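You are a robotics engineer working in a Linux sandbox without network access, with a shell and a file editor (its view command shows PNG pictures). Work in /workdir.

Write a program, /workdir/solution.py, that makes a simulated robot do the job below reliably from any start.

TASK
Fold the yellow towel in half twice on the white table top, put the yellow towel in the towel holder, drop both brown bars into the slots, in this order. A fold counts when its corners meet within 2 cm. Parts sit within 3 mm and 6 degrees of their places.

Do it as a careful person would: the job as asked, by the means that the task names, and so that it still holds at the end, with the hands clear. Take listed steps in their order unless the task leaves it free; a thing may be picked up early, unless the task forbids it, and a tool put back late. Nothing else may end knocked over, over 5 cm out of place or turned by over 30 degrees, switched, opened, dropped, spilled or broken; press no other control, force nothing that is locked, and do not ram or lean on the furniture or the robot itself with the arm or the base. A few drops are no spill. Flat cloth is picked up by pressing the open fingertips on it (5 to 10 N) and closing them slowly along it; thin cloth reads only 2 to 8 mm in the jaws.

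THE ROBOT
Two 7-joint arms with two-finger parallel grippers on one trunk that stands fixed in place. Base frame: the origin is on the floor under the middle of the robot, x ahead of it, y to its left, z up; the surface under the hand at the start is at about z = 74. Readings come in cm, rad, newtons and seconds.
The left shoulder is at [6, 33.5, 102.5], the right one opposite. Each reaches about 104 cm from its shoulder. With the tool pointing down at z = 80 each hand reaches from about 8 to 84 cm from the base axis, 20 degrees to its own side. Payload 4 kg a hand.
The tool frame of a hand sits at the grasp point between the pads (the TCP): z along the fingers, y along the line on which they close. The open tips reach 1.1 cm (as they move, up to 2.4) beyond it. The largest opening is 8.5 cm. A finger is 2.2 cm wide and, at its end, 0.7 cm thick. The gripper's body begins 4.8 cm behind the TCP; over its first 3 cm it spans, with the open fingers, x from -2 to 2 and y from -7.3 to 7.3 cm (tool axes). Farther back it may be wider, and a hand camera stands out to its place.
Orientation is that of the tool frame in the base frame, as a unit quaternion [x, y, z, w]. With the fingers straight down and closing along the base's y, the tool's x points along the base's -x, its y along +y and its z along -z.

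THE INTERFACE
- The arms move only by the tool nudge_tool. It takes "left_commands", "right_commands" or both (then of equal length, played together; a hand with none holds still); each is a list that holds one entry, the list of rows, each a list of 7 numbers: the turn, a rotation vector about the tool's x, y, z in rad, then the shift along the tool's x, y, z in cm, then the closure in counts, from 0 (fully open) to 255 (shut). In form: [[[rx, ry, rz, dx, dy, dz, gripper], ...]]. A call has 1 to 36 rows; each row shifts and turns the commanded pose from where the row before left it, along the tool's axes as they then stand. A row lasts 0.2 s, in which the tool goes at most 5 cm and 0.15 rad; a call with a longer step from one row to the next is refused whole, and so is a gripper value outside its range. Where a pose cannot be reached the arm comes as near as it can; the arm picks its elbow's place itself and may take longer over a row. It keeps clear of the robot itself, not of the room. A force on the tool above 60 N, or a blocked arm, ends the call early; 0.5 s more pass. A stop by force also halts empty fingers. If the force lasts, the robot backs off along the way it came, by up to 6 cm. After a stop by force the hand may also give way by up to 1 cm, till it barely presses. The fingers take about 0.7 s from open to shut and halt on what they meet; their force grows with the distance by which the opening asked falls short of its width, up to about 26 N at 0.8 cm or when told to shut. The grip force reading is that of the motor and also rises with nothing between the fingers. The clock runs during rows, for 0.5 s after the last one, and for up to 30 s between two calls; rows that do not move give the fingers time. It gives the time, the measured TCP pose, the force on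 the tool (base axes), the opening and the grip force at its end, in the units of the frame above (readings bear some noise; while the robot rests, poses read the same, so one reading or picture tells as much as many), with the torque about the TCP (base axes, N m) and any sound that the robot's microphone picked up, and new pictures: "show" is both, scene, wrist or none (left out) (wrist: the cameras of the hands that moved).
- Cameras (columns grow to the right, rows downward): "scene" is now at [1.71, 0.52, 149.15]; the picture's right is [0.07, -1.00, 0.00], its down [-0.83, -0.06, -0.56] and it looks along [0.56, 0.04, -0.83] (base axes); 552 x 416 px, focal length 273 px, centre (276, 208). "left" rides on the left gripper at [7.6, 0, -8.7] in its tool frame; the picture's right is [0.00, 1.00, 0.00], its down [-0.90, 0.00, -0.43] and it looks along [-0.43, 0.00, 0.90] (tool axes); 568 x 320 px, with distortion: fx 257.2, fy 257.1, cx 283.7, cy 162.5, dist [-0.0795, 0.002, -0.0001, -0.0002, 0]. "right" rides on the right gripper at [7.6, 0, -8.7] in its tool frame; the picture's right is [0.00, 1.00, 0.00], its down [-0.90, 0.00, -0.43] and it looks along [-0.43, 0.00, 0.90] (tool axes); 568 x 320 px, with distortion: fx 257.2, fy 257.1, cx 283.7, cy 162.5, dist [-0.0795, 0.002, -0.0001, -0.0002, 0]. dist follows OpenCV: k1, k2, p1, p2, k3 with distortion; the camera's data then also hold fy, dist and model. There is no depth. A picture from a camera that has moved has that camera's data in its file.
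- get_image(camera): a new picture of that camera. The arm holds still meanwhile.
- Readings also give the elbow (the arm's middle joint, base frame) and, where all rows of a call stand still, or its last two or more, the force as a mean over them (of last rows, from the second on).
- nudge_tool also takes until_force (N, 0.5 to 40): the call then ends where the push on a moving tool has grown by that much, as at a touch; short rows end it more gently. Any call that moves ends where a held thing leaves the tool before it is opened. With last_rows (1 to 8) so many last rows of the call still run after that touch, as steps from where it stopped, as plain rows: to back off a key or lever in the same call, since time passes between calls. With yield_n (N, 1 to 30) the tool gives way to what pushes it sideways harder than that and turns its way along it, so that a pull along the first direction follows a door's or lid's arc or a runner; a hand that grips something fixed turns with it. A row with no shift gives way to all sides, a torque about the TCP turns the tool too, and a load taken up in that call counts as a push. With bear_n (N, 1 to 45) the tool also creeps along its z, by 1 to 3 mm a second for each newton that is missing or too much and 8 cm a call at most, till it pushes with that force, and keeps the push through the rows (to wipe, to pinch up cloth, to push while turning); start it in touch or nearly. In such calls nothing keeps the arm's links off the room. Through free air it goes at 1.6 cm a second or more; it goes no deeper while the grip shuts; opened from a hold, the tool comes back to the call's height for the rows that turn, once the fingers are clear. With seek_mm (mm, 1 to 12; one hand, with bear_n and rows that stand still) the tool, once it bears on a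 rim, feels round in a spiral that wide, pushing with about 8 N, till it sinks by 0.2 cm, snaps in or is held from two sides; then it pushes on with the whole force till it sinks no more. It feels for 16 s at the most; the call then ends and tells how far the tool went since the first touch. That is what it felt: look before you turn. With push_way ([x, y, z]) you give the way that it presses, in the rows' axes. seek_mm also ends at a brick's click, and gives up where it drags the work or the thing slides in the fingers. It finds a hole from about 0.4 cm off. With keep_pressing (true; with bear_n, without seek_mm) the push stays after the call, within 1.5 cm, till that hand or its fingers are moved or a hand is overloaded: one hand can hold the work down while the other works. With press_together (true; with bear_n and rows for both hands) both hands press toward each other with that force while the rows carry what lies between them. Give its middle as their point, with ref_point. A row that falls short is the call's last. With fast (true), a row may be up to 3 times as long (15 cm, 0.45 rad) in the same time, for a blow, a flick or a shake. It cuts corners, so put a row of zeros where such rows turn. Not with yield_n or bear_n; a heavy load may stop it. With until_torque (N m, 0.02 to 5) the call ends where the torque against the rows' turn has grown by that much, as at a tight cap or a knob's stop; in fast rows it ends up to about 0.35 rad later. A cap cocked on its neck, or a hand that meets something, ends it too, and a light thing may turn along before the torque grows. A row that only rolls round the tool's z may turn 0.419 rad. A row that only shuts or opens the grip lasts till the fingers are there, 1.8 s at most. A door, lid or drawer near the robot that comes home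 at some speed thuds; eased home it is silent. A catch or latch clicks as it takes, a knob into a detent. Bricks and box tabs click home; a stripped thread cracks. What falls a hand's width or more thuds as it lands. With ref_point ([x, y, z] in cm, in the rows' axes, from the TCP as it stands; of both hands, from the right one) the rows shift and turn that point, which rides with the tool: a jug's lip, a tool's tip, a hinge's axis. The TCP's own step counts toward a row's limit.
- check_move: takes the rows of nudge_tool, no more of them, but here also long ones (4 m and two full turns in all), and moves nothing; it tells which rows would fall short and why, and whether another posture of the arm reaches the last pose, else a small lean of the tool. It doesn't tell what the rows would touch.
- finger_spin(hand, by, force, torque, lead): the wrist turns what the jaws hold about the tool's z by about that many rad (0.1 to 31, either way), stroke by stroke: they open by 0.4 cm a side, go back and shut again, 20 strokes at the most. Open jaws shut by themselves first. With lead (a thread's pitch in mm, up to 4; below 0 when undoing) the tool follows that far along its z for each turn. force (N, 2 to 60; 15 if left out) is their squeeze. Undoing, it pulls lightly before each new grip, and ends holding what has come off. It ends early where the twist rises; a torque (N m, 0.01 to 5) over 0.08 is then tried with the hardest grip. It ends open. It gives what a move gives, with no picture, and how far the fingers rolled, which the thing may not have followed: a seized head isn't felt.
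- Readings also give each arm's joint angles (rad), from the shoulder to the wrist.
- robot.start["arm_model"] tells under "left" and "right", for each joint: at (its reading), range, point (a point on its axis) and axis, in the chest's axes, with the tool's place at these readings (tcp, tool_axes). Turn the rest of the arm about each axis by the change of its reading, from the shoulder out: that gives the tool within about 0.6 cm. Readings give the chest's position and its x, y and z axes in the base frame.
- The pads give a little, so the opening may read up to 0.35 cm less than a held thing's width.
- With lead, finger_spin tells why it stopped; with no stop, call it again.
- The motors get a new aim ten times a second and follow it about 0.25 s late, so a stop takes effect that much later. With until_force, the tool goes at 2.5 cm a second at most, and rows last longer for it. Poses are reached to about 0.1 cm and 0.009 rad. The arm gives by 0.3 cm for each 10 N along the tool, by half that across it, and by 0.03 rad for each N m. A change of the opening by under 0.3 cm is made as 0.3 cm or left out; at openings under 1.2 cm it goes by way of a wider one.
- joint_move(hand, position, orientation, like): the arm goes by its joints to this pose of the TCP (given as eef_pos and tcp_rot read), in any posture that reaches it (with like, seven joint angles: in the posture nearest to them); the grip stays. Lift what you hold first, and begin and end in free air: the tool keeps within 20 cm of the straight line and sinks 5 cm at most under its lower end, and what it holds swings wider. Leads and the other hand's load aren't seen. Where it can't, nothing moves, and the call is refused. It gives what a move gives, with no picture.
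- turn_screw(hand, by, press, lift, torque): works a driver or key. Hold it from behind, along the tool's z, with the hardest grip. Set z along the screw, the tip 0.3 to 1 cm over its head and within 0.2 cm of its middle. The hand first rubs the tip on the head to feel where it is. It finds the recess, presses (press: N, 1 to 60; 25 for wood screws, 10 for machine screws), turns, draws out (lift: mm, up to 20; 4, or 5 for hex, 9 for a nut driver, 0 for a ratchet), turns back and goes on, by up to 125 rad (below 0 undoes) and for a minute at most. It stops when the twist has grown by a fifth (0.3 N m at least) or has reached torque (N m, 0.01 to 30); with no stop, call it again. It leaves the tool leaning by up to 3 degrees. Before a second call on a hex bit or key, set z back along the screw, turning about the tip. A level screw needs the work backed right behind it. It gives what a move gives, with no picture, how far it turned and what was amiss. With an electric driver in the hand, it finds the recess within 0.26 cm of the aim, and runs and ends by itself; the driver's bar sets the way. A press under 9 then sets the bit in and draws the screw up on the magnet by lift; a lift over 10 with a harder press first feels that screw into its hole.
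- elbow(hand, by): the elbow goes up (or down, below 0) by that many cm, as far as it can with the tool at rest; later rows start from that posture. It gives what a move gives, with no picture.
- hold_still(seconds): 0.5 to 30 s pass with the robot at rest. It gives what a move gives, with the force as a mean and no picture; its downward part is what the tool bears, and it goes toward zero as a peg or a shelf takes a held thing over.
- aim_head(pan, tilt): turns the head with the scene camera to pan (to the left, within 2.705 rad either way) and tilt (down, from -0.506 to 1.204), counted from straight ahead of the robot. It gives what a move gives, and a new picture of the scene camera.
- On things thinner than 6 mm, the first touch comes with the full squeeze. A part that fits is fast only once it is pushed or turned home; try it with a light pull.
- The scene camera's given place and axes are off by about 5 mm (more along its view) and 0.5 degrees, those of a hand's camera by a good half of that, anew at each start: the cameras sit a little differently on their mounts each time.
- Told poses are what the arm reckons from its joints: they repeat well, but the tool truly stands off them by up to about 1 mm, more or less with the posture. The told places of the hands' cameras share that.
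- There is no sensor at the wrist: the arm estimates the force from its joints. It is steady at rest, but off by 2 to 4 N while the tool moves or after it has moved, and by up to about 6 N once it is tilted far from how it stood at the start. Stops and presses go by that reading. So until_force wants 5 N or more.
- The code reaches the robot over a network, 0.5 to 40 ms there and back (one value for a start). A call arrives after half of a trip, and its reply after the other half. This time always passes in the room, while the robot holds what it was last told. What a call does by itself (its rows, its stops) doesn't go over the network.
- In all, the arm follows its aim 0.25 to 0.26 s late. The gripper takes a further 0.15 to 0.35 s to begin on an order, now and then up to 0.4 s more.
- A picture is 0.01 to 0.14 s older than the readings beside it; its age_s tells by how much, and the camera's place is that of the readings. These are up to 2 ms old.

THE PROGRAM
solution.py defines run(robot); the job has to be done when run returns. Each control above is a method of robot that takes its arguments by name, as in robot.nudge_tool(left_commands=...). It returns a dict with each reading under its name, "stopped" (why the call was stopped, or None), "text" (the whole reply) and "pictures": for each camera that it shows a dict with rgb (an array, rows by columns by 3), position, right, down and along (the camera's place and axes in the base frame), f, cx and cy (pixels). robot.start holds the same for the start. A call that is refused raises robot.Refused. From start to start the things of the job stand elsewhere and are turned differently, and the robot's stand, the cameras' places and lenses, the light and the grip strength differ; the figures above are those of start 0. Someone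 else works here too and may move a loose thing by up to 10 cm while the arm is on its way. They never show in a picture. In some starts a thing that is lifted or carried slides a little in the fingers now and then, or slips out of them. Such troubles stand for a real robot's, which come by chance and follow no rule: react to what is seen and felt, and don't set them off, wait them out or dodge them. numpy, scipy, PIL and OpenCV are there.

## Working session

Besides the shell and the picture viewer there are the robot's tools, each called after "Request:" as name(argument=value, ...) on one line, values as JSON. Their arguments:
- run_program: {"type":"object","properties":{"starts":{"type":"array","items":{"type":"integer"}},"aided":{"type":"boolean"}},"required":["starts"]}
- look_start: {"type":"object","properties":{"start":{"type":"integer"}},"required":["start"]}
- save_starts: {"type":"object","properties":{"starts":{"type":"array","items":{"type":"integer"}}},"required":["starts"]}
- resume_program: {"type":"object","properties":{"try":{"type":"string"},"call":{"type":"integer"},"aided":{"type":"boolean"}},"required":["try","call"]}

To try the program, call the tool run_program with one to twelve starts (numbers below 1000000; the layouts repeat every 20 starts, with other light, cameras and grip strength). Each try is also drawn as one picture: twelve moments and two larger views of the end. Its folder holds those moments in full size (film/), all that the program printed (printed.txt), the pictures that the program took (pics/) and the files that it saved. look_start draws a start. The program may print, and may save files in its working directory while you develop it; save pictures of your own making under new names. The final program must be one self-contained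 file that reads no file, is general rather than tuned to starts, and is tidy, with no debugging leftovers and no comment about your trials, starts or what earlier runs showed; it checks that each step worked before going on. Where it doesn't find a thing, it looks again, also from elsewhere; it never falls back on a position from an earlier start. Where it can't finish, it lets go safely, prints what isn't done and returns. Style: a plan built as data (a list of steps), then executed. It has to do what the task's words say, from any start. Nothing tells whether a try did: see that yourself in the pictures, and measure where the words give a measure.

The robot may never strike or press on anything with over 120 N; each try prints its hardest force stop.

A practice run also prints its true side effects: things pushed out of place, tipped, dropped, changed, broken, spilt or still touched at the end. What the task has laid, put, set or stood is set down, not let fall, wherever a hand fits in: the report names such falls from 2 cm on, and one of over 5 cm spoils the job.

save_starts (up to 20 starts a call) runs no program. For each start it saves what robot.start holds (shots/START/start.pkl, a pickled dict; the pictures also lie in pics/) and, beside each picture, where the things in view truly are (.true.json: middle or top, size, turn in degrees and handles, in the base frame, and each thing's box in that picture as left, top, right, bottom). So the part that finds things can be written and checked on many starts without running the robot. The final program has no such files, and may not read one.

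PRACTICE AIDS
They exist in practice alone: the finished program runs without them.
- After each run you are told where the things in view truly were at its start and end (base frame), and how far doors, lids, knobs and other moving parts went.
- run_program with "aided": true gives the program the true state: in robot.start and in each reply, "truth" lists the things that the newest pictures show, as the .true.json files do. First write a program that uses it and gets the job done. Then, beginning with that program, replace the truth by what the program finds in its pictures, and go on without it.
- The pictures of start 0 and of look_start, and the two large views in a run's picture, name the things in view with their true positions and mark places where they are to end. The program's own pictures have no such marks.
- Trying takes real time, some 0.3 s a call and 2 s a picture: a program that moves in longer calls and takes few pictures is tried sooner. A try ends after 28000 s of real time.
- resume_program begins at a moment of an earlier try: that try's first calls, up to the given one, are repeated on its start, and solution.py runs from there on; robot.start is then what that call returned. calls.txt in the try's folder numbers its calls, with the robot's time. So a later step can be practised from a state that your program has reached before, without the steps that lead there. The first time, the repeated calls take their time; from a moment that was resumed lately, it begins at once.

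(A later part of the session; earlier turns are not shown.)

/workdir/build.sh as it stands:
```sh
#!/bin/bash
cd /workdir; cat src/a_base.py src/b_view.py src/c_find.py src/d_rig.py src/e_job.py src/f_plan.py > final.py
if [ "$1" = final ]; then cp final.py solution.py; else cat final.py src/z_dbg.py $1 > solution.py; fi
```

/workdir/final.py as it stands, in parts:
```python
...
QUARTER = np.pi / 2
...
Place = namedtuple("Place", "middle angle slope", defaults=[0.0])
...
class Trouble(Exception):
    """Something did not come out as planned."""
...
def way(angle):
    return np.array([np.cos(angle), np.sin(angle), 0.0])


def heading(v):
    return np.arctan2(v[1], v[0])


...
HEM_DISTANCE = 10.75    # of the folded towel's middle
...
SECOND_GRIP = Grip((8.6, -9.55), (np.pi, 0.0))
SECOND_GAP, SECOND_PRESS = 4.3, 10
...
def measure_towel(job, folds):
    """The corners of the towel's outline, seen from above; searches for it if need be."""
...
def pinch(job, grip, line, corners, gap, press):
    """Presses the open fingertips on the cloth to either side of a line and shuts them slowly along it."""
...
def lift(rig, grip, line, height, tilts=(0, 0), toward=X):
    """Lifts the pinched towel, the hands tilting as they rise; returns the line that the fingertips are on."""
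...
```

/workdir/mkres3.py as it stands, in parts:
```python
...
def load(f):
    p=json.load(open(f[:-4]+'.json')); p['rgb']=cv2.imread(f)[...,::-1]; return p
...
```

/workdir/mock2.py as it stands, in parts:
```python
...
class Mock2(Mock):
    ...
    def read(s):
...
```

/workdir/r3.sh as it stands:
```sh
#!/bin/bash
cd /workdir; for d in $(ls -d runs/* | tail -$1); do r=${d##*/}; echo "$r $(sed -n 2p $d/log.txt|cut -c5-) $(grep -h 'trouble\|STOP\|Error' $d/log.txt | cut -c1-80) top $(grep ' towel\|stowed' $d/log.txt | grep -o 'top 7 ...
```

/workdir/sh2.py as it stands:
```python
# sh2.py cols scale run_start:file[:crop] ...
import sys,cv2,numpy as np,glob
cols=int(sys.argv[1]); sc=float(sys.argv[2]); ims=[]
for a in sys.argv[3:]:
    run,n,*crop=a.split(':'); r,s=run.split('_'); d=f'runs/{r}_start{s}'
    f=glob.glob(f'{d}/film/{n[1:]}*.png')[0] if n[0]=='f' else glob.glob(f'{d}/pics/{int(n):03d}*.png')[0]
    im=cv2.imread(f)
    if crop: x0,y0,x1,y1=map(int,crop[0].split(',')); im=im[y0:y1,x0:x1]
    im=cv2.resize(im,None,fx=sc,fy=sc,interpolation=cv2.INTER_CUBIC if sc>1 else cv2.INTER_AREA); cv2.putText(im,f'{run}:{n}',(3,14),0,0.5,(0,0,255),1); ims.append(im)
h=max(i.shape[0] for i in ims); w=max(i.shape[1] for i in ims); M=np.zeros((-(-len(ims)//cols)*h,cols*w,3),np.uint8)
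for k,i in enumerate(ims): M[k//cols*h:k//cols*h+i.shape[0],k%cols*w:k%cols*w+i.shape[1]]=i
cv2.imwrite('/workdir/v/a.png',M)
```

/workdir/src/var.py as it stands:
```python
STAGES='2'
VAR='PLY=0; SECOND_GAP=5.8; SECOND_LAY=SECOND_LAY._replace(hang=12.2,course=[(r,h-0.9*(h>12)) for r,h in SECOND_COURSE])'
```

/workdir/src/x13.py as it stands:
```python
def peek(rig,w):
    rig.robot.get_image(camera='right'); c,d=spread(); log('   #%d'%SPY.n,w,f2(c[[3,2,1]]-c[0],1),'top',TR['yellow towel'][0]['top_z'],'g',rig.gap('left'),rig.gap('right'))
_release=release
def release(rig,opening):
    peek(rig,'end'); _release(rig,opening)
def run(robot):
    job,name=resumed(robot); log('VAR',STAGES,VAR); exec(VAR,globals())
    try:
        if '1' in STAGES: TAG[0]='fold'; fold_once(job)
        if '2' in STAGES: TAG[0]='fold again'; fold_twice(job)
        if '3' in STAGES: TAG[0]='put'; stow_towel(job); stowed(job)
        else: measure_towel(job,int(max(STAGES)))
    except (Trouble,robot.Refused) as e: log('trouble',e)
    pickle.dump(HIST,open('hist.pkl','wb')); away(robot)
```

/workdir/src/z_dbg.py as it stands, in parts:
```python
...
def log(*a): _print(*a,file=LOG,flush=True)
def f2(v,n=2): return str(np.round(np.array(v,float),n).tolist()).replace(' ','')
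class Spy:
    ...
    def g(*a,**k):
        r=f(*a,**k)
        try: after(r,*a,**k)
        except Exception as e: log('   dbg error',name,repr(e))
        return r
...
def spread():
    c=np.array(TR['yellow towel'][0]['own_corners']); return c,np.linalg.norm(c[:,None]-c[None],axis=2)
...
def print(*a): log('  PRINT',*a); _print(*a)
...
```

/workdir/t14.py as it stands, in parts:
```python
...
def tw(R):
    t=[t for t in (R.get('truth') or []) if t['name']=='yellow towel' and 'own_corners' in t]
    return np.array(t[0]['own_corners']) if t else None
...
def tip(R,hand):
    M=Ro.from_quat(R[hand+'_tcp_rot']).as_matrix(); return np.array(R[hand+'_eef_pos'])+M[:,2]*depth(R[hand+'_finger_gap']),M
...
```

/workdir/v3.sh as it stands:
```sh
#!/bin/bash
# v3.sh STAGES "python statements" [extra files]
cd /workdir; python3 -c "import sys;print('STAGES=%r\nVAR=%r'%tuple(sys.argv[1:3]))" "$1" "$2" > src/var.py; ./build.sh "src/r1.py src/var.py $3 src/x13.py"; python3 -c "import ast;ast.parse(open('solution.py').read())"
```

Request:
resume_program(try="083_start158", call=47, aided=true)

```text
start 158: the program ran to its end; ended at 159 s after 32 calls; force stops 0; side effects: none; picture: runs/086_start158/film.png
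truly, at the start (base frame, cm): yellow towel middle [38.2, 4.9, 74.1], its own corners [[54.9, 24.1, 74.1], [25.8, 27.1, 74.1], [21.5, -14.0, 74.1], [50.6, -17.4, 74.1]], 100% lying open; white table top top [53.5, -16.5, 74.0], turned 90.0 degrees; towel holder top [39.0, 40.5, 74.8], turned 90.0 degrees; holder bar middle [48.7, -23.0, 75.0], turned 176.0 degrees; holder bar middle [47.7, -30.1, 75.0], turned -177.0 degrees; towel holder middle [39.0, 40.5, 77.0], turned -90.0 degrees; teal mailer left inner wall middle [33.5, -38.8, 74.1], turned to 0.0 degrees (shut 90.0, open 0.0); teal mailer left lid wing middle [49.6, -46.6, 74.1], turned to 0.0 degrees (shut 90.0, open 0.0); teal mailer left back ear middle [41.4, -45.4, 74.1], turned to 0.0 degrees (shut 90.0, open 0.0); teal mailer left wall top middle [33.5, -41.8, 74.1], turned to 0.0 degrees (shut 90.0, open 0.0); teal mailer left outer wall middle [33.5, -44.7, 74.1], turned to -0.0 degrees (shut 90.0, open 0.0)
truly, at the end (base frame, cm): yellow towel middle [45.7, 10.7, 74.4], its own corners [[35.9, 18.8, 74.4], [35.6, 16.6, 74.1], [37.2, 18.8, 74.1], [36.7, 19.0, 74.3]], 26% lying open; white table top top [53.5, -16.5, 74.0], turned 90.0 degrees; towel holder top [39.0, 40.5, 74.8], turned 90.0 degrees; holder bar middle [48.7, -23.0, 75.0], turned 176.0 degrees; holder bar middle [47.7, -30.1, 75.0], turned -177.0 degrees; teal mailer right front ear middle [25.6, -66.6, 74.1], turned to -0.0 degrees (shut 90.0, open 0.0); teal mailer right inner wall middle [33.5, -73.2, 74.1], turned to 0.0 degrees (shut 90.0, open 0.0); teal mailer right wall top middle [33.5, -70.2, 74.1], turned to 0.0 degrees (shut 90.0, open 0.0); teal mailer front wall middle [25.5, -56.0, 74.1], turned to 0.0 degrees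 (shut 90.0, open 0.0); towel holder middle [39.0, 40.5, 77.0], turned -90.0 degrees; teal mailer right outer wall middle [33.5, -67.2, 74.1], turned to -0.0 degrees (shut 90.0, open 0.0); filter lever middle [28.6, -101.0, 74.9], turned -120.0 degrees; sesame brittle packet middle [38.5, -83.2, 75.3], turned -2.0 degrees; teal mailer middle [33.5, -56.0, 74.1], turned -90.0 degrees; teal mailer left front ear middle [25.6, -45.4, 74.1], turned to -0.0 degrees (shut 90.0, open 0.0)
truly, parts that move: teal mailer left inner wall turns from 90 (shut) to 0 (open) degrees: 0 at the start, 0 to 0 on the way, 0 at the end; teal mailer left lid wing turns from 90 (shut) to 0 (open) degrees: 0 at the start, 0 to 0 on the way, 0 at the end; teal mailer left back ear turns from 90 (shut) to 0 (open) degrees: 0 at the start, 0 to 0 on the way, 0 at the end; teal mailer left wall top turns from 90 (shut) to 0 (open) degrees: 0 at the start, 0 to 0 on the way, 0 at the end; teal mailer left outer wall turns from 90 (shut) to 0 (open) degrees: -0 at the start, -0 to -0 on the way, -0 at the end; teal mailer back wall turns from 90 (shut) to 0 (open) degrees: -0 at the start, -0 to -0 on the way, -0 at the end; teal mailer right outer wall turns from 90 (shut) to 0 (open) degrees: -0 at the start, -0 to -0 on the way, -0 at the end; teal mailer right back ear turns from 90 (shut) to 0 (open) degrees: 0 at the start, 0 to 0 on the way, 0 at the end
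```

Request:
resume_program(try="083_start140", call=45, aided=true)

```text
start 140: the program ran to its end; ended at 148 s after 32 calls; force stops 0; side effects: none; picture: runs/087_start140/film.png
truly, at the start (base frame, cm): yellow towel middle [60.0, -1.5, 74.1], its own corners [[74.6, 19.3, 74.1], [45.4, 19.3, 74.1], [45.4, -22.1, 74.1], [74.7, -22.4, 74.1]], 99% lying open; white table top top [73.5, -21.5, 74.0], turned 90.0 degrees; towel holder top [59.0, 35.5, 74.8], turned 90.0 degrees; holder bar middle [58.5, -27.9, 75.0], turned -179.0 degrees; holder bar middle [60.3, -37.7, 75.0], turned 179.0 degrees; towel holder middle [59.0, 35.5, 77.0], turned -90.0 degrees; teal mailer left inner wall middle [53.5, -43.8, 74.1], turned to 0.0 degrees (shut 90.0, open 0.0); teal mailer left wall top middle [53.5, -46.7, 74.1], turned to 0.0 degrees (shut 90.0, open 0.0); teal mailer left outer wall middle [53.5, -49.7, 74.1], turned to -0.0 degrees (shut 90.0, open 0.0); teal mailer left front ear middle [45.6, -50.4, 74.1], turned to -0.0 degrees (shut 90.0, open 0.0); teal mailer left back ear middle [61.4, -50.4, 74.1], turned to 0.0 degrees (shut 90.0, open 0.0); teal mailer left lid wing middle [69.6, -51.6, 74.1], turned to 0.0 degrees (shut 90.0, open 0.0)
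truly, at the end (base frame, cm): yellow towel middle [59.5, 7.1, 74.9], its own corners [[48.1, 14.2, 74.3], [47.4, 12.3, 74.1], [59.6, 17.7, 74.2], [56.8, 18.8, 74.3]], 32% lying open; white table top top [73.5, -21.5, 74.0], turned 90.0 degrees; towel holder top [59.0, 35.5, 74.8], turned 90.0 degrees; holder bar middle [58.5, -27.9, 75.0], turned -179.0 degrees; holder bar middle [60.3, -37.7, 75.0], turned 179.0 degrees; towel holder middle [59.0, 35.5, 77.0], turned -90.0 degrees
truly, parts that move: teal mailer left inner wall turns from 90 (shut) to 0 (open) degrees: 0 at the start, 0 to 0 on the way, 0 at the end; teal mailer left wall top turns from 90 (shut) to 0 (open) degrees: 0 at the start, 0 to 0 on the way, 0 at the end; teal mailer left outer wall turns from 90 (shut) to 0 (open) degrees: -0 at the start, -0 to -0 on the way, -0 at the end; teal mailer left front ear turns from 90 (shut) to 0 (open) degrees: -0 at the start, -0 to -0 on the way, -0 at the end; teal mailer left back ear turns from 90 (shut) to 0 (open) degrees: 0 at the start, 0 to 0 on the way, 0 at the end; teal mailer left lid wing turns from 90 (shut) to 0 (open) degrees: 0 at the start, 0 to 0 on the way, 0 at the end; teal mailer front wall turns from 90 (shut) to 0 (open) degrees: 0 at the start, 0 to 0 on the way, 0 at the end; teal mailer right front ear turns from 90 (shut) to 0 (open) degrees: -0 at the start, -0 to -0 on the way, -0 at the end
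```

```bash
cd /workdir && ./r3.sh 2
```

```text
086_start158 2 PLY=0; SECOND_GAP=5.8; SECOND_LAY=SECOND_LAY._replace(hang=12.2,course=[(r,h-0.9*(h>12)) for r,h in SECOND_COURSE])  top 75.6 76.7 
   #14 hang [[0.5,-0.1,-0.1],[1.5,-25.4,-0.1],[0.2,-24.8,-0.1]] gaps 0.32 0.92 41.8 37.3
   #16 hang [[0.8,-0.2,-0.5],[1.3,-1.3,-0.6],[-0.4,-1.3,0.8]] gaps 0.32 0.92 41.6 37.0
   #19 end [[0.8,0.1,-0.2],[1.3,-0.1,-0.4],[-0.3,-2.2,-0.4]] top 77.2 g 0.36 0.92
    F2 lat R -0.15/ 0.01 L -0.15 in 1.4/0.5 g0.56/1.00 take [2.1 2.8 2.3 1.8] y [0.1 -0.1 -2.2] x [0.8 1.3 -0.3] M 2.6
087_start140 2 PLY=0; SECOND_GAP=5.8; SECOND_LAY=SECOND_LAY._replace(hang=12.2,course=[(r,h-0.9*(h>12)) for r,h in SECOND_COURSE])  top 75.7 76.6 
   #14 hang [[0.6,-0.1,-0.1],[1.1,-26.2,-0.1],[-0.1,-25.7,-0.1]] gaps 0.36 1.12 23.8 23.7
   #16 hang [[8.4,5.8,-3.5],[9.0,-1.6,-3.5],[-0.7,-1.4,1.2]] gaps 0.36 1.12 23.7 24.0
   #19 end [[8.8,4.8,0.0],[11.5,3.7,-0.1],[-0.6,-1.7,-0.2]] top 77.6 g 0.36 1.12
    F2 lat R -0.00/ 0.21 L -0.00 in 1.3/0.4 g0.68/1.16 take [1.9 2.6 2.2 1.8] y [4.8 3.7 -1.7] x [8.8 11.5 -0.6] M 13.3
02:47:57
```

```bash
cd /workdir && C=245,155,325,225; python3 sh2.py 4 5 083_140:76:$C 083_140:79:$C 083_158:76:$C 083_158:78:$C 083_158:109:$C 083_158:111:$C 083_151:70:$C 083_151:72:$C
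```

```text
(no output)
```

View /workdir/v/a.png

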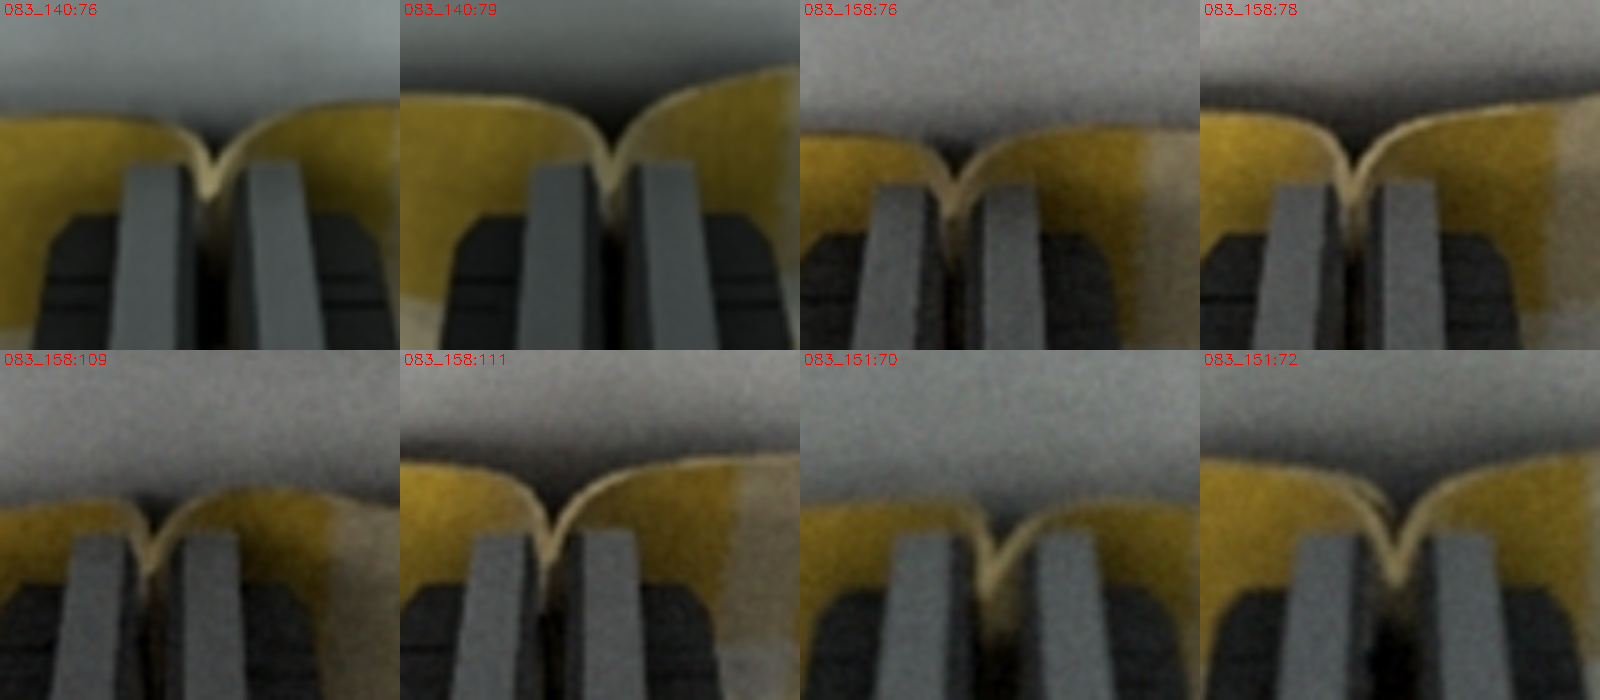

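```bash
cd /workdir && cat > t34.py <<'E'
# F1 outcome versus F2 pinch
import sys,glob,re,pickle,numpy as np
from t14 import tw,tip
rows=[]
for d in sorted(glob.glob('runs/*_start*')):
    if d[5:8] not in sys.argv[1:]: continue
    try: L=open(d+'/log.txt').read(); H=pickle.load(open(d+'/hist.pkl','rb'))
    except: continue
    if 'fold the towel in half again' not in L: continue
    a,b=L.split('fold the towel in half again',1)
    h=re.findall(r'hang (\S+) gaps (\S+) (\S+)',a); t=re.findall(r'own (\S+) F1 (\S+) (\S+) M \S+ top (\S+)',a); g=re.findall(r'#(\d+) hang (\S+) gaps (\S+) (\S+)',b)
    if not(h and t and g): continue
    n=int(g[0][0]); c0=[tw(x['r']) for x in H[:n-4] if x['pic'] and tw(x['r']) is not None][-1]; c1=tw(H[n-1]['r'])
    p=[x for x in H[:n] if x['kw'].get('bear_n')][-1]['r']; R=tip(p,'right')[0]; Lf=tip(p,'left')[0]
    rows.append((float(g[0][3]),'%s dx %.1f %.1f dy %4.1f %4.1f top %s | tip-mid y top %5.2f low %5.2f inset top %.2f low %.2f | take %s g %s %s'%(d[5:].replace('start','').ljust(8),c0[3,0]-c0[0,0],c0[2,0]-c0[1,0],c0[3,1]-c0[0,1],c0[2,1]-c0[1,1],t[-1][3],R[1]-c0[[0,1],1].mean(),R[1]-c0[[3,2],1].mean(),R[0]-c0[[0,1],0].mean(),R[0]-c0[[3,2],0].mean(),np.round(abs(c1-c0)[[0,3,2,1],1],1),g[0][2],g[0][3])))
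for r in sorted(rows): print(r[1])
E
python3 t34.py 071 081 083
```

```text
083_140  dx 0.6 1.2 dy -0.4  0.0 top 75.7 | tip-mid y top  0.11 low  0.31 inset top 1.48 low 0.58 | take [2.1 1.5 1.2 1.3] g 0.28 0.24
083_158  dx 0.5 1.2 dy -0.5  0.2 top 75.6 | tip-mid y top  0.10 low  0.25 inset top 1.44 low 0.59 | take [1.9 1.1 1.  1.4] g 0.28 0.24
071_96   dx 0.3 0.5 dy  0.0  0.4 top 75.2 | tip-mid y top  0.30 low  0.10 inset top 1.37 low 0.97 | take [2.  1.8 1.5 1.6] g 0.2 0.28
081_114  dx 0.5 0.5 dy  0.0  0.4 top 75.2 | tip-mid y top  0.22 low  0.02 inset top 1.34 low 0.84 | take [2.  1.9 1.5 1.7] g 0.35 0.32
071_100  dx 0.9 0.7 dy -0.1  0.4 top 75.5 | tip-mid y top  0.09 low -0.06 inset top 1.43 low 0.63 | take [2.1 1.9 1.2 1.4] g 0.4 0.35
083_159  dx 0.3 0.5 dy  0.0  0.4 top 75.3 | tip-mid y top  0.14 low -0.06 inset top 1.11 low 0.71 | take [1.9 1.7 1.6 1.7] g 0.35 0.35
081_110  dx 0.4 0.5 dy -0.1  0.3 top 75.2 | tip-mid y top  0.12 low  0.02 inset top 1.28 low 0.83 | take [2.  1.7 1.6 1.7] g 0.4 0.36
081_111  dx 0.3 0.5 dy -0.1  0.4 top 75.2 | tip-mid y top  0.28 low  0.13 inset top 1.31 low 0.91 | take [1.7 1.5 1.6 1.8] g 0.48 0.37
081_120  dx 0.6 0.6 dy -0.1  0.3 top 75.3 | tip-mid y top  0.10 low  0.00 inset top 1.52 low 0.92 | take [2.  1.9 1.5 1.5] g 0.53 0.38
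071_99   dx 0.4 0.5 dy  0.0  0.4 top 75.2 | tip-mid y top  0.13 low -0.07 inset top 1.50 low 1.05 | take [1.7 1.6 1.7 1.9] g 0.35 0.39
081_112  dx 0.3 0.6 dy -0.1  0.3 top 75.2 | tip-mid y top  0.29 low  0.19 inset top 1.58 low 1.13 | take [2.1 1.9 1.4 1.4] g 0.23 0.39
071_103  dx 0.3 0.4 dy -0.2  0.3 top 75.1 | tip-mid y top  0.02 low -0.03 inset top 1.36 low 1.01 | take [2.1 1.9 1.2 1.3] g 0.43 0.4
071_92   dx 0.4 0.3 dy  0.0  0.3 top 75.2 | tip-mid y top  0.21 low  0.06 inset top 1.35 low 1.00 | take [2.1 2.  1.3 1.3] g 0.48 0.4
071_95   dx 0.3 0.4 dy  0.0  0.4 top 75.2 | tip-mid y top  0.25 low  0.05 inset top 1.40 low 1.05 | take [1.9 1.9 1.4 1.5] g 0.47 0.4
071_97   dx 0.5 0.4 dy  0.0  0.3 top 75.3 | tip-mid y top  0.29 low  0.14 inset top 1.33 low 0.88 | take [1.9 1.8 1.5 1.5] g 0.4 0.4
081_117  dx 0.4 0.5 dy -0.1  0.4 top 75.2 | tip-mid y top  0.16 low  0.01 inset top 1.47 low 1.02 | take [2.1 1.9 1.3 1.5] g 0.4 0.4
083_143  dx 0.5 0.4 dy -0.1  0.4 top 75.2 | tip-mid y top  0.25 low  0.10 inset top 1.33 low 0.88 | take [2.2 2.  1.2 1.3] g 0.48 0.4
081_118  dx 0.3 0.5 dy -0.1  0.4 top 75.2 | tip-mid y top  0.21 low  0.06 inset top 1.22 low 0.82 | take [2.1 1.9 1.4 1.5] g 0.49 0.41
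081_119  dx 0.3 0.5 dy  0.0  0.4 top 75.3 | tip-mid y top  0.23 low  0.03 inset top 1.37 low 0.97 | take [1.9 1.8 1.4 1.5] g 0.48 0.41
071_94   dx 0.5 0.5 dy -0.1  0.4 top 75.1 | tip-mid y top  0.04 low -0.11 inset top 1.49 low 0.99 | take [2.4 2.2 1.1 1.2] g 0.41 0.43
081_115  dx 0.3 0.4 dy  0.0  0.4 top 75.2 | tip-mid y top  0.14 low -0.06 inset top 1.34 low 0.99 | take [2.2 2.  1.3 1.4] g 0.43 0.43
081_116  dx 0.3 0.4 dy -0.1  0.4 top 75.3 | tip-mid y top  0.08 low -0.07 inset top 1.43 low 1.08 | take [2.  1.8 1.5 1.6] g 0.36 0.43
071_93   dx 0.7 0.5 dy -0.1  0.3 top 75.3 | tip-mid y top  0.04 low -0.06 inset top 1.47 low 0.87 | take [2.  1.9 1.5 1.6] g 0.36 0.44
083_144  dx 0.5 0.7 dy -0.1  0.3 top 75.3 | tip-mid y top  0.17 low  0.07 inset top 1.51 low 0.91 | take [1.8 1.6 1.6 1.6] g 0.32 0.44
083_151  dx 0.5 0.3 dy  0.0  0.3 top 75.2 | tip-mid y top  0.10 low -0.05 inset top 1.22 low 0.82 | take [2.2 2.1 1.2 1.2] g 0.49 0.45
071_101  dx 0.3 0.5 dy -0.1  0.4 top 75.2 | tip-mid y top  0.10 low -0.05 inset top 1.40 low 1.00 | take [1.9 1.7 1.5 1.7] g 0.32 0.48
071_98   dx 0.3 0.7 dy -0.2  0.4 top 75.3 | tip-mid y top  0.16 low  0.06 inset top 1.39 low 0.89 | take [2.6 2.2 1.4 1.5] g 0.36 0.48
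083_145  dx 0.4 0.4 dy  0.0  0.4 top 75.1 | tip-mid y top  0.20 low -0.00 inset top 1.43 low 1.03 | take [2.  1.9 1.3 1.4] g 0.32 0.48
083_147  dx 0.6 0.4 dy  0.0  0.3 top 75.3 | tip-mid y top  0.15 low  0.00 inset top 1.39 low 0.89 | take [1.8 1.7 1.6 1.7] g 0.48 0.48
083_152  dx 0.3 0.4 dy -0.1  0.3 top 75.2 | tip-mid y top  0.13 low  0.03 inset top 1.24 low 0.89 | take [1.9 1.7 1.5 1.5] g 0.36 0.48
071_102  dx 0.5 0.5 dy  0.0  0.4 top 75.2 | tip-mid y top  0.24 low  0.04 inset top 1.39 low 0.89 | take [2.1 1.9 1.4 1.5] g 0.23 0.49
081_113  dx 0.4 0.5 dy -0.1  0.3 top 75.2 | tip-mid y top -0.03 low -0.13 inset top 1.31 low 0.86 | take [2.2 2.1 1.4 1.4] g 0.35 0.49
081_125  dx 0.3 0.4 dy -0.1  0.4 top 75.2 | tip-mid y top  0.09 low -0.06 inset top 1.39 low 1.04 | take [1.9 1.8 1.3 1.4] g 0.44 0.52
083_141  dx 0.3 0.5 dy -0.1  0.4 top 75.3 | tip-mid y top  0.22 low  0.07 inset top 1.36 low 0.96 | take [1.8 1.6 1.6 1.7] g 0.43 0.52
```

```bash
cd /workdir && cat > src/x22.py <<'E'
DY=0.0
def fold_twice(job):
    _, near_left, near_right, _ = corners = measure_towel(job, 1); c0,_=spread()
    angle = heading(near_left - near_right) - QUARTER
    line = Place((near_left + near_right) / 2 + way(angle) * HEM_DISTANCE+Y*DY, angle)
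    pinch(job, SECOND_GRIP, line, corners, SECOND_GAP, SECOND_PRESS); R=job.rig.tip('right'); c1,_=spread()
    log('   #0 peek tip-mid %.2f %.2f inset %.2f %.2f'%(R[1]-c0[[0,1],1].mean(),R[1]-c0[[3,2],1].mean(),R[0]-c0[[0,1],0].mean(),R[0]-c0[[3,2],0].mean()),'take',f2(abs(c1-c0)[[0,3,2,1],1],1))
    lift(job.rig, SECOND_GRIP, line, 2.0)
    lift(job.rig, SECOND_GRIP, line, 17.8, (0,18), -Y)
    raise Trouble('-')
def away(robot): pass
E
./v3.sh 2 "SECOND_GRIP=SECOND_GRIP._replace(spans=(8.6,-9.1))" src/x22.py
```

```text
(no output)
```

Request:
resume_program(try="083_start158", call=47, aided=true)

```text
start 158: the program ran to its end; ended at 125 s after 16 calls; force stops 0; side effects: yellow towel is still touched; picture: runs/088_start158/film.png
truly, at the start (base frame, cm): yellow towel middle [38.2, 4.9, 74.1], its own corners [[54.9, 24.1, 74.1], [25.8, 27.1, 74.1], [21.5, -14.0, 74.1], [50.6, -17.4, 74.1]], 100% lying open; white table top top [53.5, -16.5, 74.0], turned 90.0 degrees; towel holder top [39.0, 40.5, 74.8], turned 90.0 degrees; holder bar middle [48.7, -23.0, 75.0], turned 176.0 degrees; holder bar middle [47.7, -30.1, 75.0], turned -177.0 degrees; towel holder middle [39.0, 40.5, 77.0], turned -90.0 degrees; teal mailer left inner wall middle [33.5, -38.8, 74.1], turned to 0.0 degrees (shut 90.0, open 0.0); teal mailer left lid wing middle [49.6, -46.6, 74.1], turned to 0.0 degrees (shut 90.0, open 0.0); teal mailer left back ear middle [41.4, -45.4, 74.1], turned to 0.0 degrees (shut 90.0, open 0.0); teal mailer left wall top middle [33.5, -41.8, 74.1], turned to 0.0 degrees (shut 90.0, open 0.0); teal mailer left outer wall middle [33.5, -44.7, 74.1], turned to -0.0 degrees (shut 90.0, open 0.0)
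truly, at the end (base frame, cm): yellow towel middle [48.6, 10.0, 83.1], its own corners [[35.2, 10.5, 78.9], [35.6, 9.5, 78.4], [45.4, 4.2, 74.3], [51.4, 18.0, 74.1]], 15% lying open; white table top top [53.5, -16.5, 74.0], turned 90.0 degrees; towel holder top [39.0, 40.5, 74.8], turned 90.0 degrees; holder bar middle [48.7, -23.0, 75.0], turned 176.0 degrees; holder bar middle [47.7, -30.1, 75.0], turned -177.0 degrees; towel holder middle [39.0, 40.5, 77.0], turned -90.0 degrees
truly, parts that move: teal mailer left inner wall turns from 90 (shut) to 0 (open) degrees: 0 at the start, 0 to 0 on the way, 0 at the end; teal mailer left lid wing turns from 90 (shut) to 0 (open) degrees: 0 at the start, 0 to 0 on the way, 0 at the end; teal mailer left back ear turns from 90 (shut) to 0 (open) degrees: 0 at the start, 0 to 0 on the way, 0 at the end; teal mailer left wall top turns from 90 (shut) to 0 (open) degrees: 0 at the start, 0 to 0 on the way, 0 at the end; teal mailer left outer wall turns from 90 (shut) to 0 (open) degrees: -0 at the start, -0 to -0 on the way, -0 at the end; teal mailer left front ear turns from 90 (shut) to 0 (open) degrees: -0 at the start, -0 to -0 on the way, -0 at the end; teal mailer back wall turns from 90 (shut) to 0 (open) degrees: -0 at the start, -0 to -0 on the way, -0 at the end
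```

```bash
cd /workdir && ./v3.sh 2 "DY=-0.3" src/x22.py
```

```text
(no output)
```

Request:
resume_program(try="083_start158", call=47, aided=true)

```text
start 158: the program ran to its end; ended at 126 s after 16 calls; force stops 0; side effects: yellow towel is still touched; picture: runs/089_start158/film.png
truly, at the start (base frame, cm): yellow towel middle [38.2, 4.9, 74.1], its own corners [[54.9, 24.1, 74.1], [25.8, 27.1, 74.1], [21.5, -14.0, 74.1], [50.6, -17.4, 74.1]], 100% lying open; white table top top [53.5, -16.5, 74.0], turned 90.0 degrees; towel holder top [39.0, 40.5, 74.8], turned 90.0 degrees; holder bar middle [48.7, -23.0, 75.0], turned 176.0 degrees; holder bar middle [47.7, -30.1, 75.0], turned -177.0 degrees; towel holder middle [39.0, 40.5, 77.0], turned -90.0 degrees; teal mailer left inner wall middle [33.5, -38.8, 74.1], turned to 0.0 degrees (shut 90.0, open 0.0); teal mailer left lid wing middle [49.6, -46.6, 74.1], turned to 0.0 degrees (shut 90.0, open 0.0); teal mailer left back ear middle [41.4, -45.4, 74.1], turned to 0.0 degrees (shut 90.0, open 0.0); teal mailer left wall top middle [33.5, -41.8, 74.1], turned to 0.0 degrees (shut 90.0, open 0.0); teal mailer left outer wall middle [33.5, -44.7, 74.1], turned to -0.0 degrees (shut 90.0, open 0.0)
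truly, at the end (base frame, cm): yellow towel middle [45.6, 9.5, 85.6], its own corners [[35.4, 10.5, 78.8], [35.3, 8.3, 78.7], [35.9, 8.5, 78.6], [36.1, 9.3, 78.4]], 7% lying open; white table top top [53.5, -16.5, 74.0], turned 90.0 degrees; towel holder top [39.0, 40.5, 74.8], turned 90.0 degrees; holder bar middle [48.7, -23.0, 75.0], turned 176.0 degrees; holder bar middle [47.7, -30.1, 75.0], turned -177.0 degrees; towel holder middle [39.0, 40.5, 77.0], turned -90.0 degrees
truly, parts that move: teal mailer left inner wall turns from 90 (shut) to 0 (open) degrees: 0 at the start, 0 to 0 on the way, 0 at the end; teal mailer left lid wing turns from 90 (shut) to 0 (open) degrees: 0 at the start, 0 to 0 on the way, 0 at the end; teal mailer left back ear turns from 90 (shut) to 0 (open) degrees: 0 at the start, 0 to 0 on the way, 0 at the end; teal mailer left wall top turns from 90 (shut) to 0 (open) degrees: 0 at the start, 0 to 0 on the way, 0 at the end; teal mailer left outer wall turns from 90 (shut) to 0 (open) degrees: -0 at the start, -0 to -0 on the way, -0 at the end; teal mailer left front ear turns from 90 (shut) to 0 (open) degrees: -0 at the start, -0 to -0 on the way, -0 at the end; teal mailer back wall turns from 90 (shut) to 0 (open) degrees: -0 at the start, -0 to -0 on the way, -0 at the end
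```

```bash
cd /workdir && sed -i 's/python3 t17.py ${r%%_\*} | tail -n +2;/python3 t17.py ${r%%_*} 2>\/dev\/null | tail -n +2;/' r3.sh; ./r3.sh 2
```

```text
088_start158 2 SECOND_GRIP=SECOND_GRIP._replace(spans=(8.6,-9.1)) trouble - top 75.6 
   #0 peek tip-mid 0.04 0.19 inset 1.98 1.13 take [1.7,1.3,1.8,2.0]
   #14 hang [[0.7,0.3,-0.1],[1.7,-26.6,-0.1],[0.8,-26.6,0.0]] gaps 0.24 0.28 7.2 6.5
   #16 hang [[16.2,7.6,-4.8],[10.2,-6.2,-4.6],[0.4,-0.8,-0.5]] gaps 0.24 0.28 7.3 6.5
    F2 lat R -0.05/ 0.11 L -0.05 in 1.9/1.0 g0.28/0.28 take [1.7 2.0 1.8 1.3] y [-0.1 -26.3 -26.3] x [0.4 0.8 0.0] M 26.3
089_start158 2 DY=-0.3 trouble - top 75.6 
   #0 peek tip-mid -0.13 0.02 inset 1.43 0.58 take [1.6,1.4,1.5,1.7]
   #14 hang [[0.5,-0.3,-0.2],[1.6,-26.6,-0.2],[0.6,-26.6,-0.1]] gaps 0.2 0.4 41.8 41.8
   #16 hang [[0.7,-1.0,-0.4],[0.5,-1.7,-0.2],[-0.1,-1.9,-0.1]] gaps 0.2 0.4 41.9 41.7
    F2 lat R -0.32/-0.17 L -0.32 in 1.4/0.5 g0.40/0.40 take [1.6 1.7 1.5 1.4] y [-0.3 -26.7 -26.7] x [0.4 0.8 -0.1] M 26.7
02:53:12
```

```bash
cd /workdir && cat > t35.py <<'E'
# F1 pinch versus outcome
import sys,glob,re,pickle,numpy as np
from t14 import tw,tip
rows=[]
for d in sorted(glob.glob('runs/*_start*')):
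    if d[5:8] not in sys.argv[1:]: continue
    try: L=open(d+'/log.txt').read(); H=pickle.load(open(d+'/hist.pkl','rb'))
    except: continue
    if 'fold the towel in half again' not in L: continue
    a,b=L.split('fold the towel in half again',1)
    g=re.findall(r'#(\d+) gaps (\S+) (\S+)',a); h=re.findall(r'#(\d+) hang \S+ gaps (\S+) (\S+)',a); t=re.findall(r'own (\S+) F1 (\S+) (\S+) M \S+ top (\S+)',a)
    n=int(g[0][0]); c0=[tw(x['r']) for x in H[:n-3] if x['pic'] and tw(x['r']) is not None][-1]; c1=tw(H[n-1]['r']); m=int(h[0][0]); c2=tw(H[m-1]['r']); o=np.array(eval(t[-1][0]))
    p=[x for x in H[:n] if x['kw'].get('bear_n')][0]['r']; R=tip(p,'right')[0]; Lf=tip(p,'left')[0]
    v=c0[0]-c0[3]+c0[1]-c0[2]; v/=np.linalg.norm(v); u=np.array([v[1],-v[0],0]); hz=[tip(H[m-1]['r'],k)[0][2] for k in('left','left','right','right')]-c2[[0,3,1,2],2]
    rows.append((o[1,0]-o[2,0],'%s L %5.2f in %.1f R %5.2f in %.1f take %s hang %s g %s %s dx %.1f %.1f dy %4.1f %4.1f top %s'%(d[5:].replace('start','').ljust(8),(Lf-c0[[0,3]].mean(0))@v,-(Lf-c0[[0,3]].mean(0))@u,(R-c0[[1,2]].mean(0))@v,(R-c0[[1,2]].mean(0))@u,np.round(abs((c1-c0)@v)[[0,3,1,2]],1),np.round(hz,1),h[0][1],h[0][2],o[0,0],o[1,0]-o[2,0],o[0,1],o[1,1]-o[2,1],t[-1][3])))
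for r in sorted(rows,key=lambda r:-r[0]): print(r[1])
E
python3 t35.py 071 081 083; python3 sh2.py 2 1.6 083_140:29 083_158:33 2>/dev/null || ls runs/083_start158/pics | grep png | head -20
```

```text
000_left.png
000_right.png
000_scene.png
004_scene.png
008_left.png
011_left.png
015_left.png
019_left.png
022_left.png
024_scene.png
030_left.png
034_left.png
038_left.png
045_right.png
047_right.png
061_left.png
066_left.png
069_left.png
076_right.png
078_right.pngTraceback (most recent call last):
  File "/workdir/t35.py", line 14, in <module>
    v=c0[0]-c0[3]+c0[1]-c0[2]; v/=np.linalg.norm(v); u=np.array([v[1],-v[0],0]); hz=[tip(H[m-1]['r'],k)[0][2] for k in('left','left','right','right')]-c2[[0,3,1,2],2]
                                                                                     ~~~^^^^^^^^^^^^^^^
  File "/workdir/t14.py", line 8, in tip
    M=Ro.from_quat(R[hand+'_tcp_rot']).as_matrix(); return np.array(R[hand+'_eef_pos'])+M[:,2]*depth(R[hand+'_finger_gap']),M
                   ~^^^^^^^^^^^^^^^^^
KeyError: 'left_tcp_rot'
```

```bash
cd /workdir && sed -i "s/tip(H\[m-1\]\['r'\],k)/tip(H[m-2]['r'],k)/" t35.py; python3 t35.py 071 081 083; python3 sh2.py 2 1.5 083_140:29 083_158:34 083_140:41 083_158:45
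```

```text
083_140  L -0.03 in 1.3 R -0.24 in 0.9 take [1.9 1.6 1.6 2. ] hang [19.6 19.5 19.4 19. ] g 0.28 0.24 dx 0.6 1.2 dy -0.4  0.0 top 75.7
083_158  L -0.13 in 1.4 R -0.19 in 1.0 take [1.7 1.7 1.5 2. ] hang [19.6 19.6 19.4 19. ] g 0.28 0.2 dx 0.5 1.2 dy -0.5  0.2 top 75.6
071_100  L -0.07 in 1.4 R -0.16 in 0.8 take [2.  1.5 1.6 1.7] hang [19.5 19.5 19.6 19.4] g 0.29 0.24 dx 0.9 0.7 dy -0.1  0.4 top 75.5
071_98   L -0.20 in 1.5 R -0.17 in 0.9 take [1.8 1.6 1.5 1.7] hang [19.5 19.5 19.5 19.3] g 0.24 0.24 dx 0.3 0.7 dy -0.2  0.4 top 75.3
083_144  L  0.02 in 1.5 R -0.10 in 1.0 take [1.7 1.7 1.5 1.8] hang [19.6 19.6 19.5 19.4] g 0.23 0.28 dx 0.5 0.7 dy -0.1  0.3 top 75.3
081_112  L -0.05 in 1.4 R -0.02 in 1.0 take [1.7 1.7 1.4 1.9] hang [19.4 19.4 19.5 19.4] g 0.29 0.29 dx 0.3 0.6 dy -0.1  0.3 top 75.2
081_120  L  0.01 in 1.3 R -0.29 in 0.9 take [1.9 1.5 1.6 1.7] hang [19.5 19.5 19.5 19.2] g 0.28 0.28 dx 0.6 0.6 dy -0.1  0.3 top 75.3
071_101  L -0.05 in 1.6 R  0.03 in 0.9 take [1.7 1.7 1.5 1.8] hang [19.6 19.6 19.4 19.3] g 0.29 0.29 dx 0.3 0.5 dy -0.1  0.4 top 75.2
071_102  L -0.10 in 1.6 R -0.14 in 0.9 take [1.8 1.6 1.6 1.7] hang [19.6 19.6 19.5 19.3] g 0.27 0.27 dx 0.5 0.5 dy  0.0  0.4 top 75.2
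071_93   L -0.27 in 1.4 R -0.10 in 1.0 take [2.  1.4 1.6 1.8] hang [19.5 19.5 19.6 19.4] g 0.23 0.27 dx 0.7 0.5 dy -0.1  0.3 top 75.3
071_94   L -0.29 in 1.6 R -0.34 in 0.9 take [1.8 1.6 1.7 1.7] hang [19.5 19.5 19.6 19.5] g 0.29 0.29 dx 0.5 0.5 dy -0.1  0.4 top 75.1
071_96   L  0.09 in 1.6 R  0.04 in 0.9 take [1.8 1.6 1.5 1.7] hang [19.6 19.6 19.4 19.4] g 0.28 0.28 dx 0.3 0.5 dy  0.0  0.4 top 75.2
071_99   L -0.16 in 1.6 R -0.01 in 1.0 take [1.9 1.6 1.5 1.7] hang [19.4 19.4 19.5 19.5] g 0.27 0.31 dx 0.4 0.5 dy  0.0  0.4 top 75.2
081_110  L -0.11 in 1.5 R -0.21 in 0.9 take [1.7 1.7 1.6 1.7] hang [19.4 19.4 19.4 19.3] g 0.28 0.24 dx 0.4 0.5 dy -0.1  0.3 top 75.2
081_111  L  0.00 in 1.6 R  0.11 in 0.8 take [1.8 1.7 1.5 1.8] hang [19.3 19.3 19.5 19.4] g 0.3 0.3 dx 0.3 0.5 dy -0.1  0.4 top 75.2
081_113  L -0.11 in 1.7 R -0.20 in 0.8 take [1.8 1.6 1.6 1.7] hang [19.4 19.4 19.6 19.4] g 0.28 0.28 dx 0.4 0.5 dy -0.1  0.3 top 75.2
081_114  L -0.06 in 1.6 R -0.00 in 0.8 take [1.8 1.6 1.5 1.8] hang [19.3 19.3 19.6 19.4] g 0.27 0.27 dx 0.5 0.5 dy  0.0  0.4 top 75.2
081_117  L -0.14 in 1.6 R -0.21 in 0.9 take [1.9 1.6 1.6 1.7] hang [19.5 19.5 19.4 19.4] g 0.29 0.29 dx 0.4 0.5 dy -0.1  0.4 top 75.2
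081_118  L -0.09 in 1.7 R -0.25 in 0.7 take [1.8 1.6 1.5 1.8] hang [19.5 19.5 19.5 19.4] g 0.27 0.27 dx 0.3 0.5 dy -0.1  0.4 top 75.2
081_119  L -0.15 in 1.5 R -0.12 in 0.9 take [1.9 1.7 1.5 1.7] hang [19.4 19.4 19.4 19.3] g 0.28 0.24 dx 0.3 0.5 dy  0.0  0.4 top 75.3
083_141  L  0.05 in 1.6 R  0.03 in 0.9 take [1.7 1.6 1.5 1.7] hang [19.6 19.6 19.5 19.4] g 0.29 0.29 dx 0.3 0.5 dy -0.1  0.4 top 75.3
083_159  L -0.08 in 1.7 R  0.00 in 0.7 take [1.9 1.6 1.5 1.7] hang [19.3 19.3 19.6 19.4] g 0.29 0.29 dx 0.3 0.5 dy  0.0  0.4 top 75.3
071_103  L -0.08 in 1.7 R -0.25 in 0.7 take [2.  1.6 1.4 1.8] hang [19.4 19.3 19.5 19.4] g 0.24 0.29 dx 0.3 0.4 dy -0.2  0.3 top 75.1
071_95   L -0.05 in 1.5 R  0.02 in 1.0 take [1.7 1.7 1.3 2. ] hang [19.5 19.5 19.5 19.4] g 0.28 0.28 dx 0.3 0.4 dy  0.0  0.4 top 75.2
071_97   L -0.13 in 1.5 R  0.02 in 0.8 take [1.8 1.6 1.4 1.8] hang [19.5 19.5 19.5 19.4] g 0.29 0.24 dx 0.5 0.4 dy  0.0  0.3 top 75.3
081_115  L -0.16 in 1.6 R -0.13 in 0.7 take [1.9 1.5 1.6 1.7] hang [19.6 19.6 19.4 19.4] g 0.29 0.29 dx 0.3 0.4 dy  0.0  0.4 top 75.2
081_116  L -0.19 in 1.5 R -0.22 in 0.9 take [1.9 1.6 1.5 1.7] hang [19.6 19.6 19.3 19.2] g 0.25 0.29 dx 0.3 0.4 dy -0.1  0.4 top 75.3
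081_125  L -0.23 in 1.6 R -0.30 in 0.9 take [1.8 1.7 1.5 1.8] hang [19.5 19.5 19.4 19.4] g 0.24 0.28 dx 0.3 0.4 dy -0.1  0.4 top 75.2
083_143  L -0.28 in 1.5 R -0.29 in 0.8 take [2.  1.5 1.5 1.6] hang [19.4 19.4 19.4 19.3] g 0.28 0.28 dx 0.5 0.4 dy -0.1  0.4 top 75.2
083_145  L -0.18 in 1.6 R -0.20 in 0.8 take [1.8 1.7 1.6 1.7] hang [19.7 19.7 19.4 19.3] g 0.24 0.28 dx 0.4 0.4 dy  0.0  0.4 top 75.1
083_147  L -0.01 in 1.3 R  0.05 in 0.9 take [1.9 1.4 1.5 1.7] hang [19.6 19.4 19.4 19.3] g 0.28 0.28 dx 0.6 0.4 dy  0.0  0.3 top 75.3
083_152  L -0.15 in 1.5 R -0.18 in 1.0 take [1.8 1.6 1.5 1.8] hang [19.4 19.4 19.5 19.4] g 0.28 0.28 dx 0.3 0.4 dy -0.1  0.3 top 75.2
083_151  L -0.22 in 1.5 R -0.24 in 0.7 take [1.8 1.7 1.6 1.7] hang [19.5 19.4 19.5 19.4] g 0.28 0.28 dx 0.5 0.3 dy  0.0  0.3 top 75.2
071_92   L -0.01 in 1.6 R -0.15 in 0.7 take [1.7 1.6 1.6 1.7] hang [19.3 19.3 19.5 19.4] g 0.28 0.28 dx 0.4 0.3 dy  0.0  0.3 top 75.2
```

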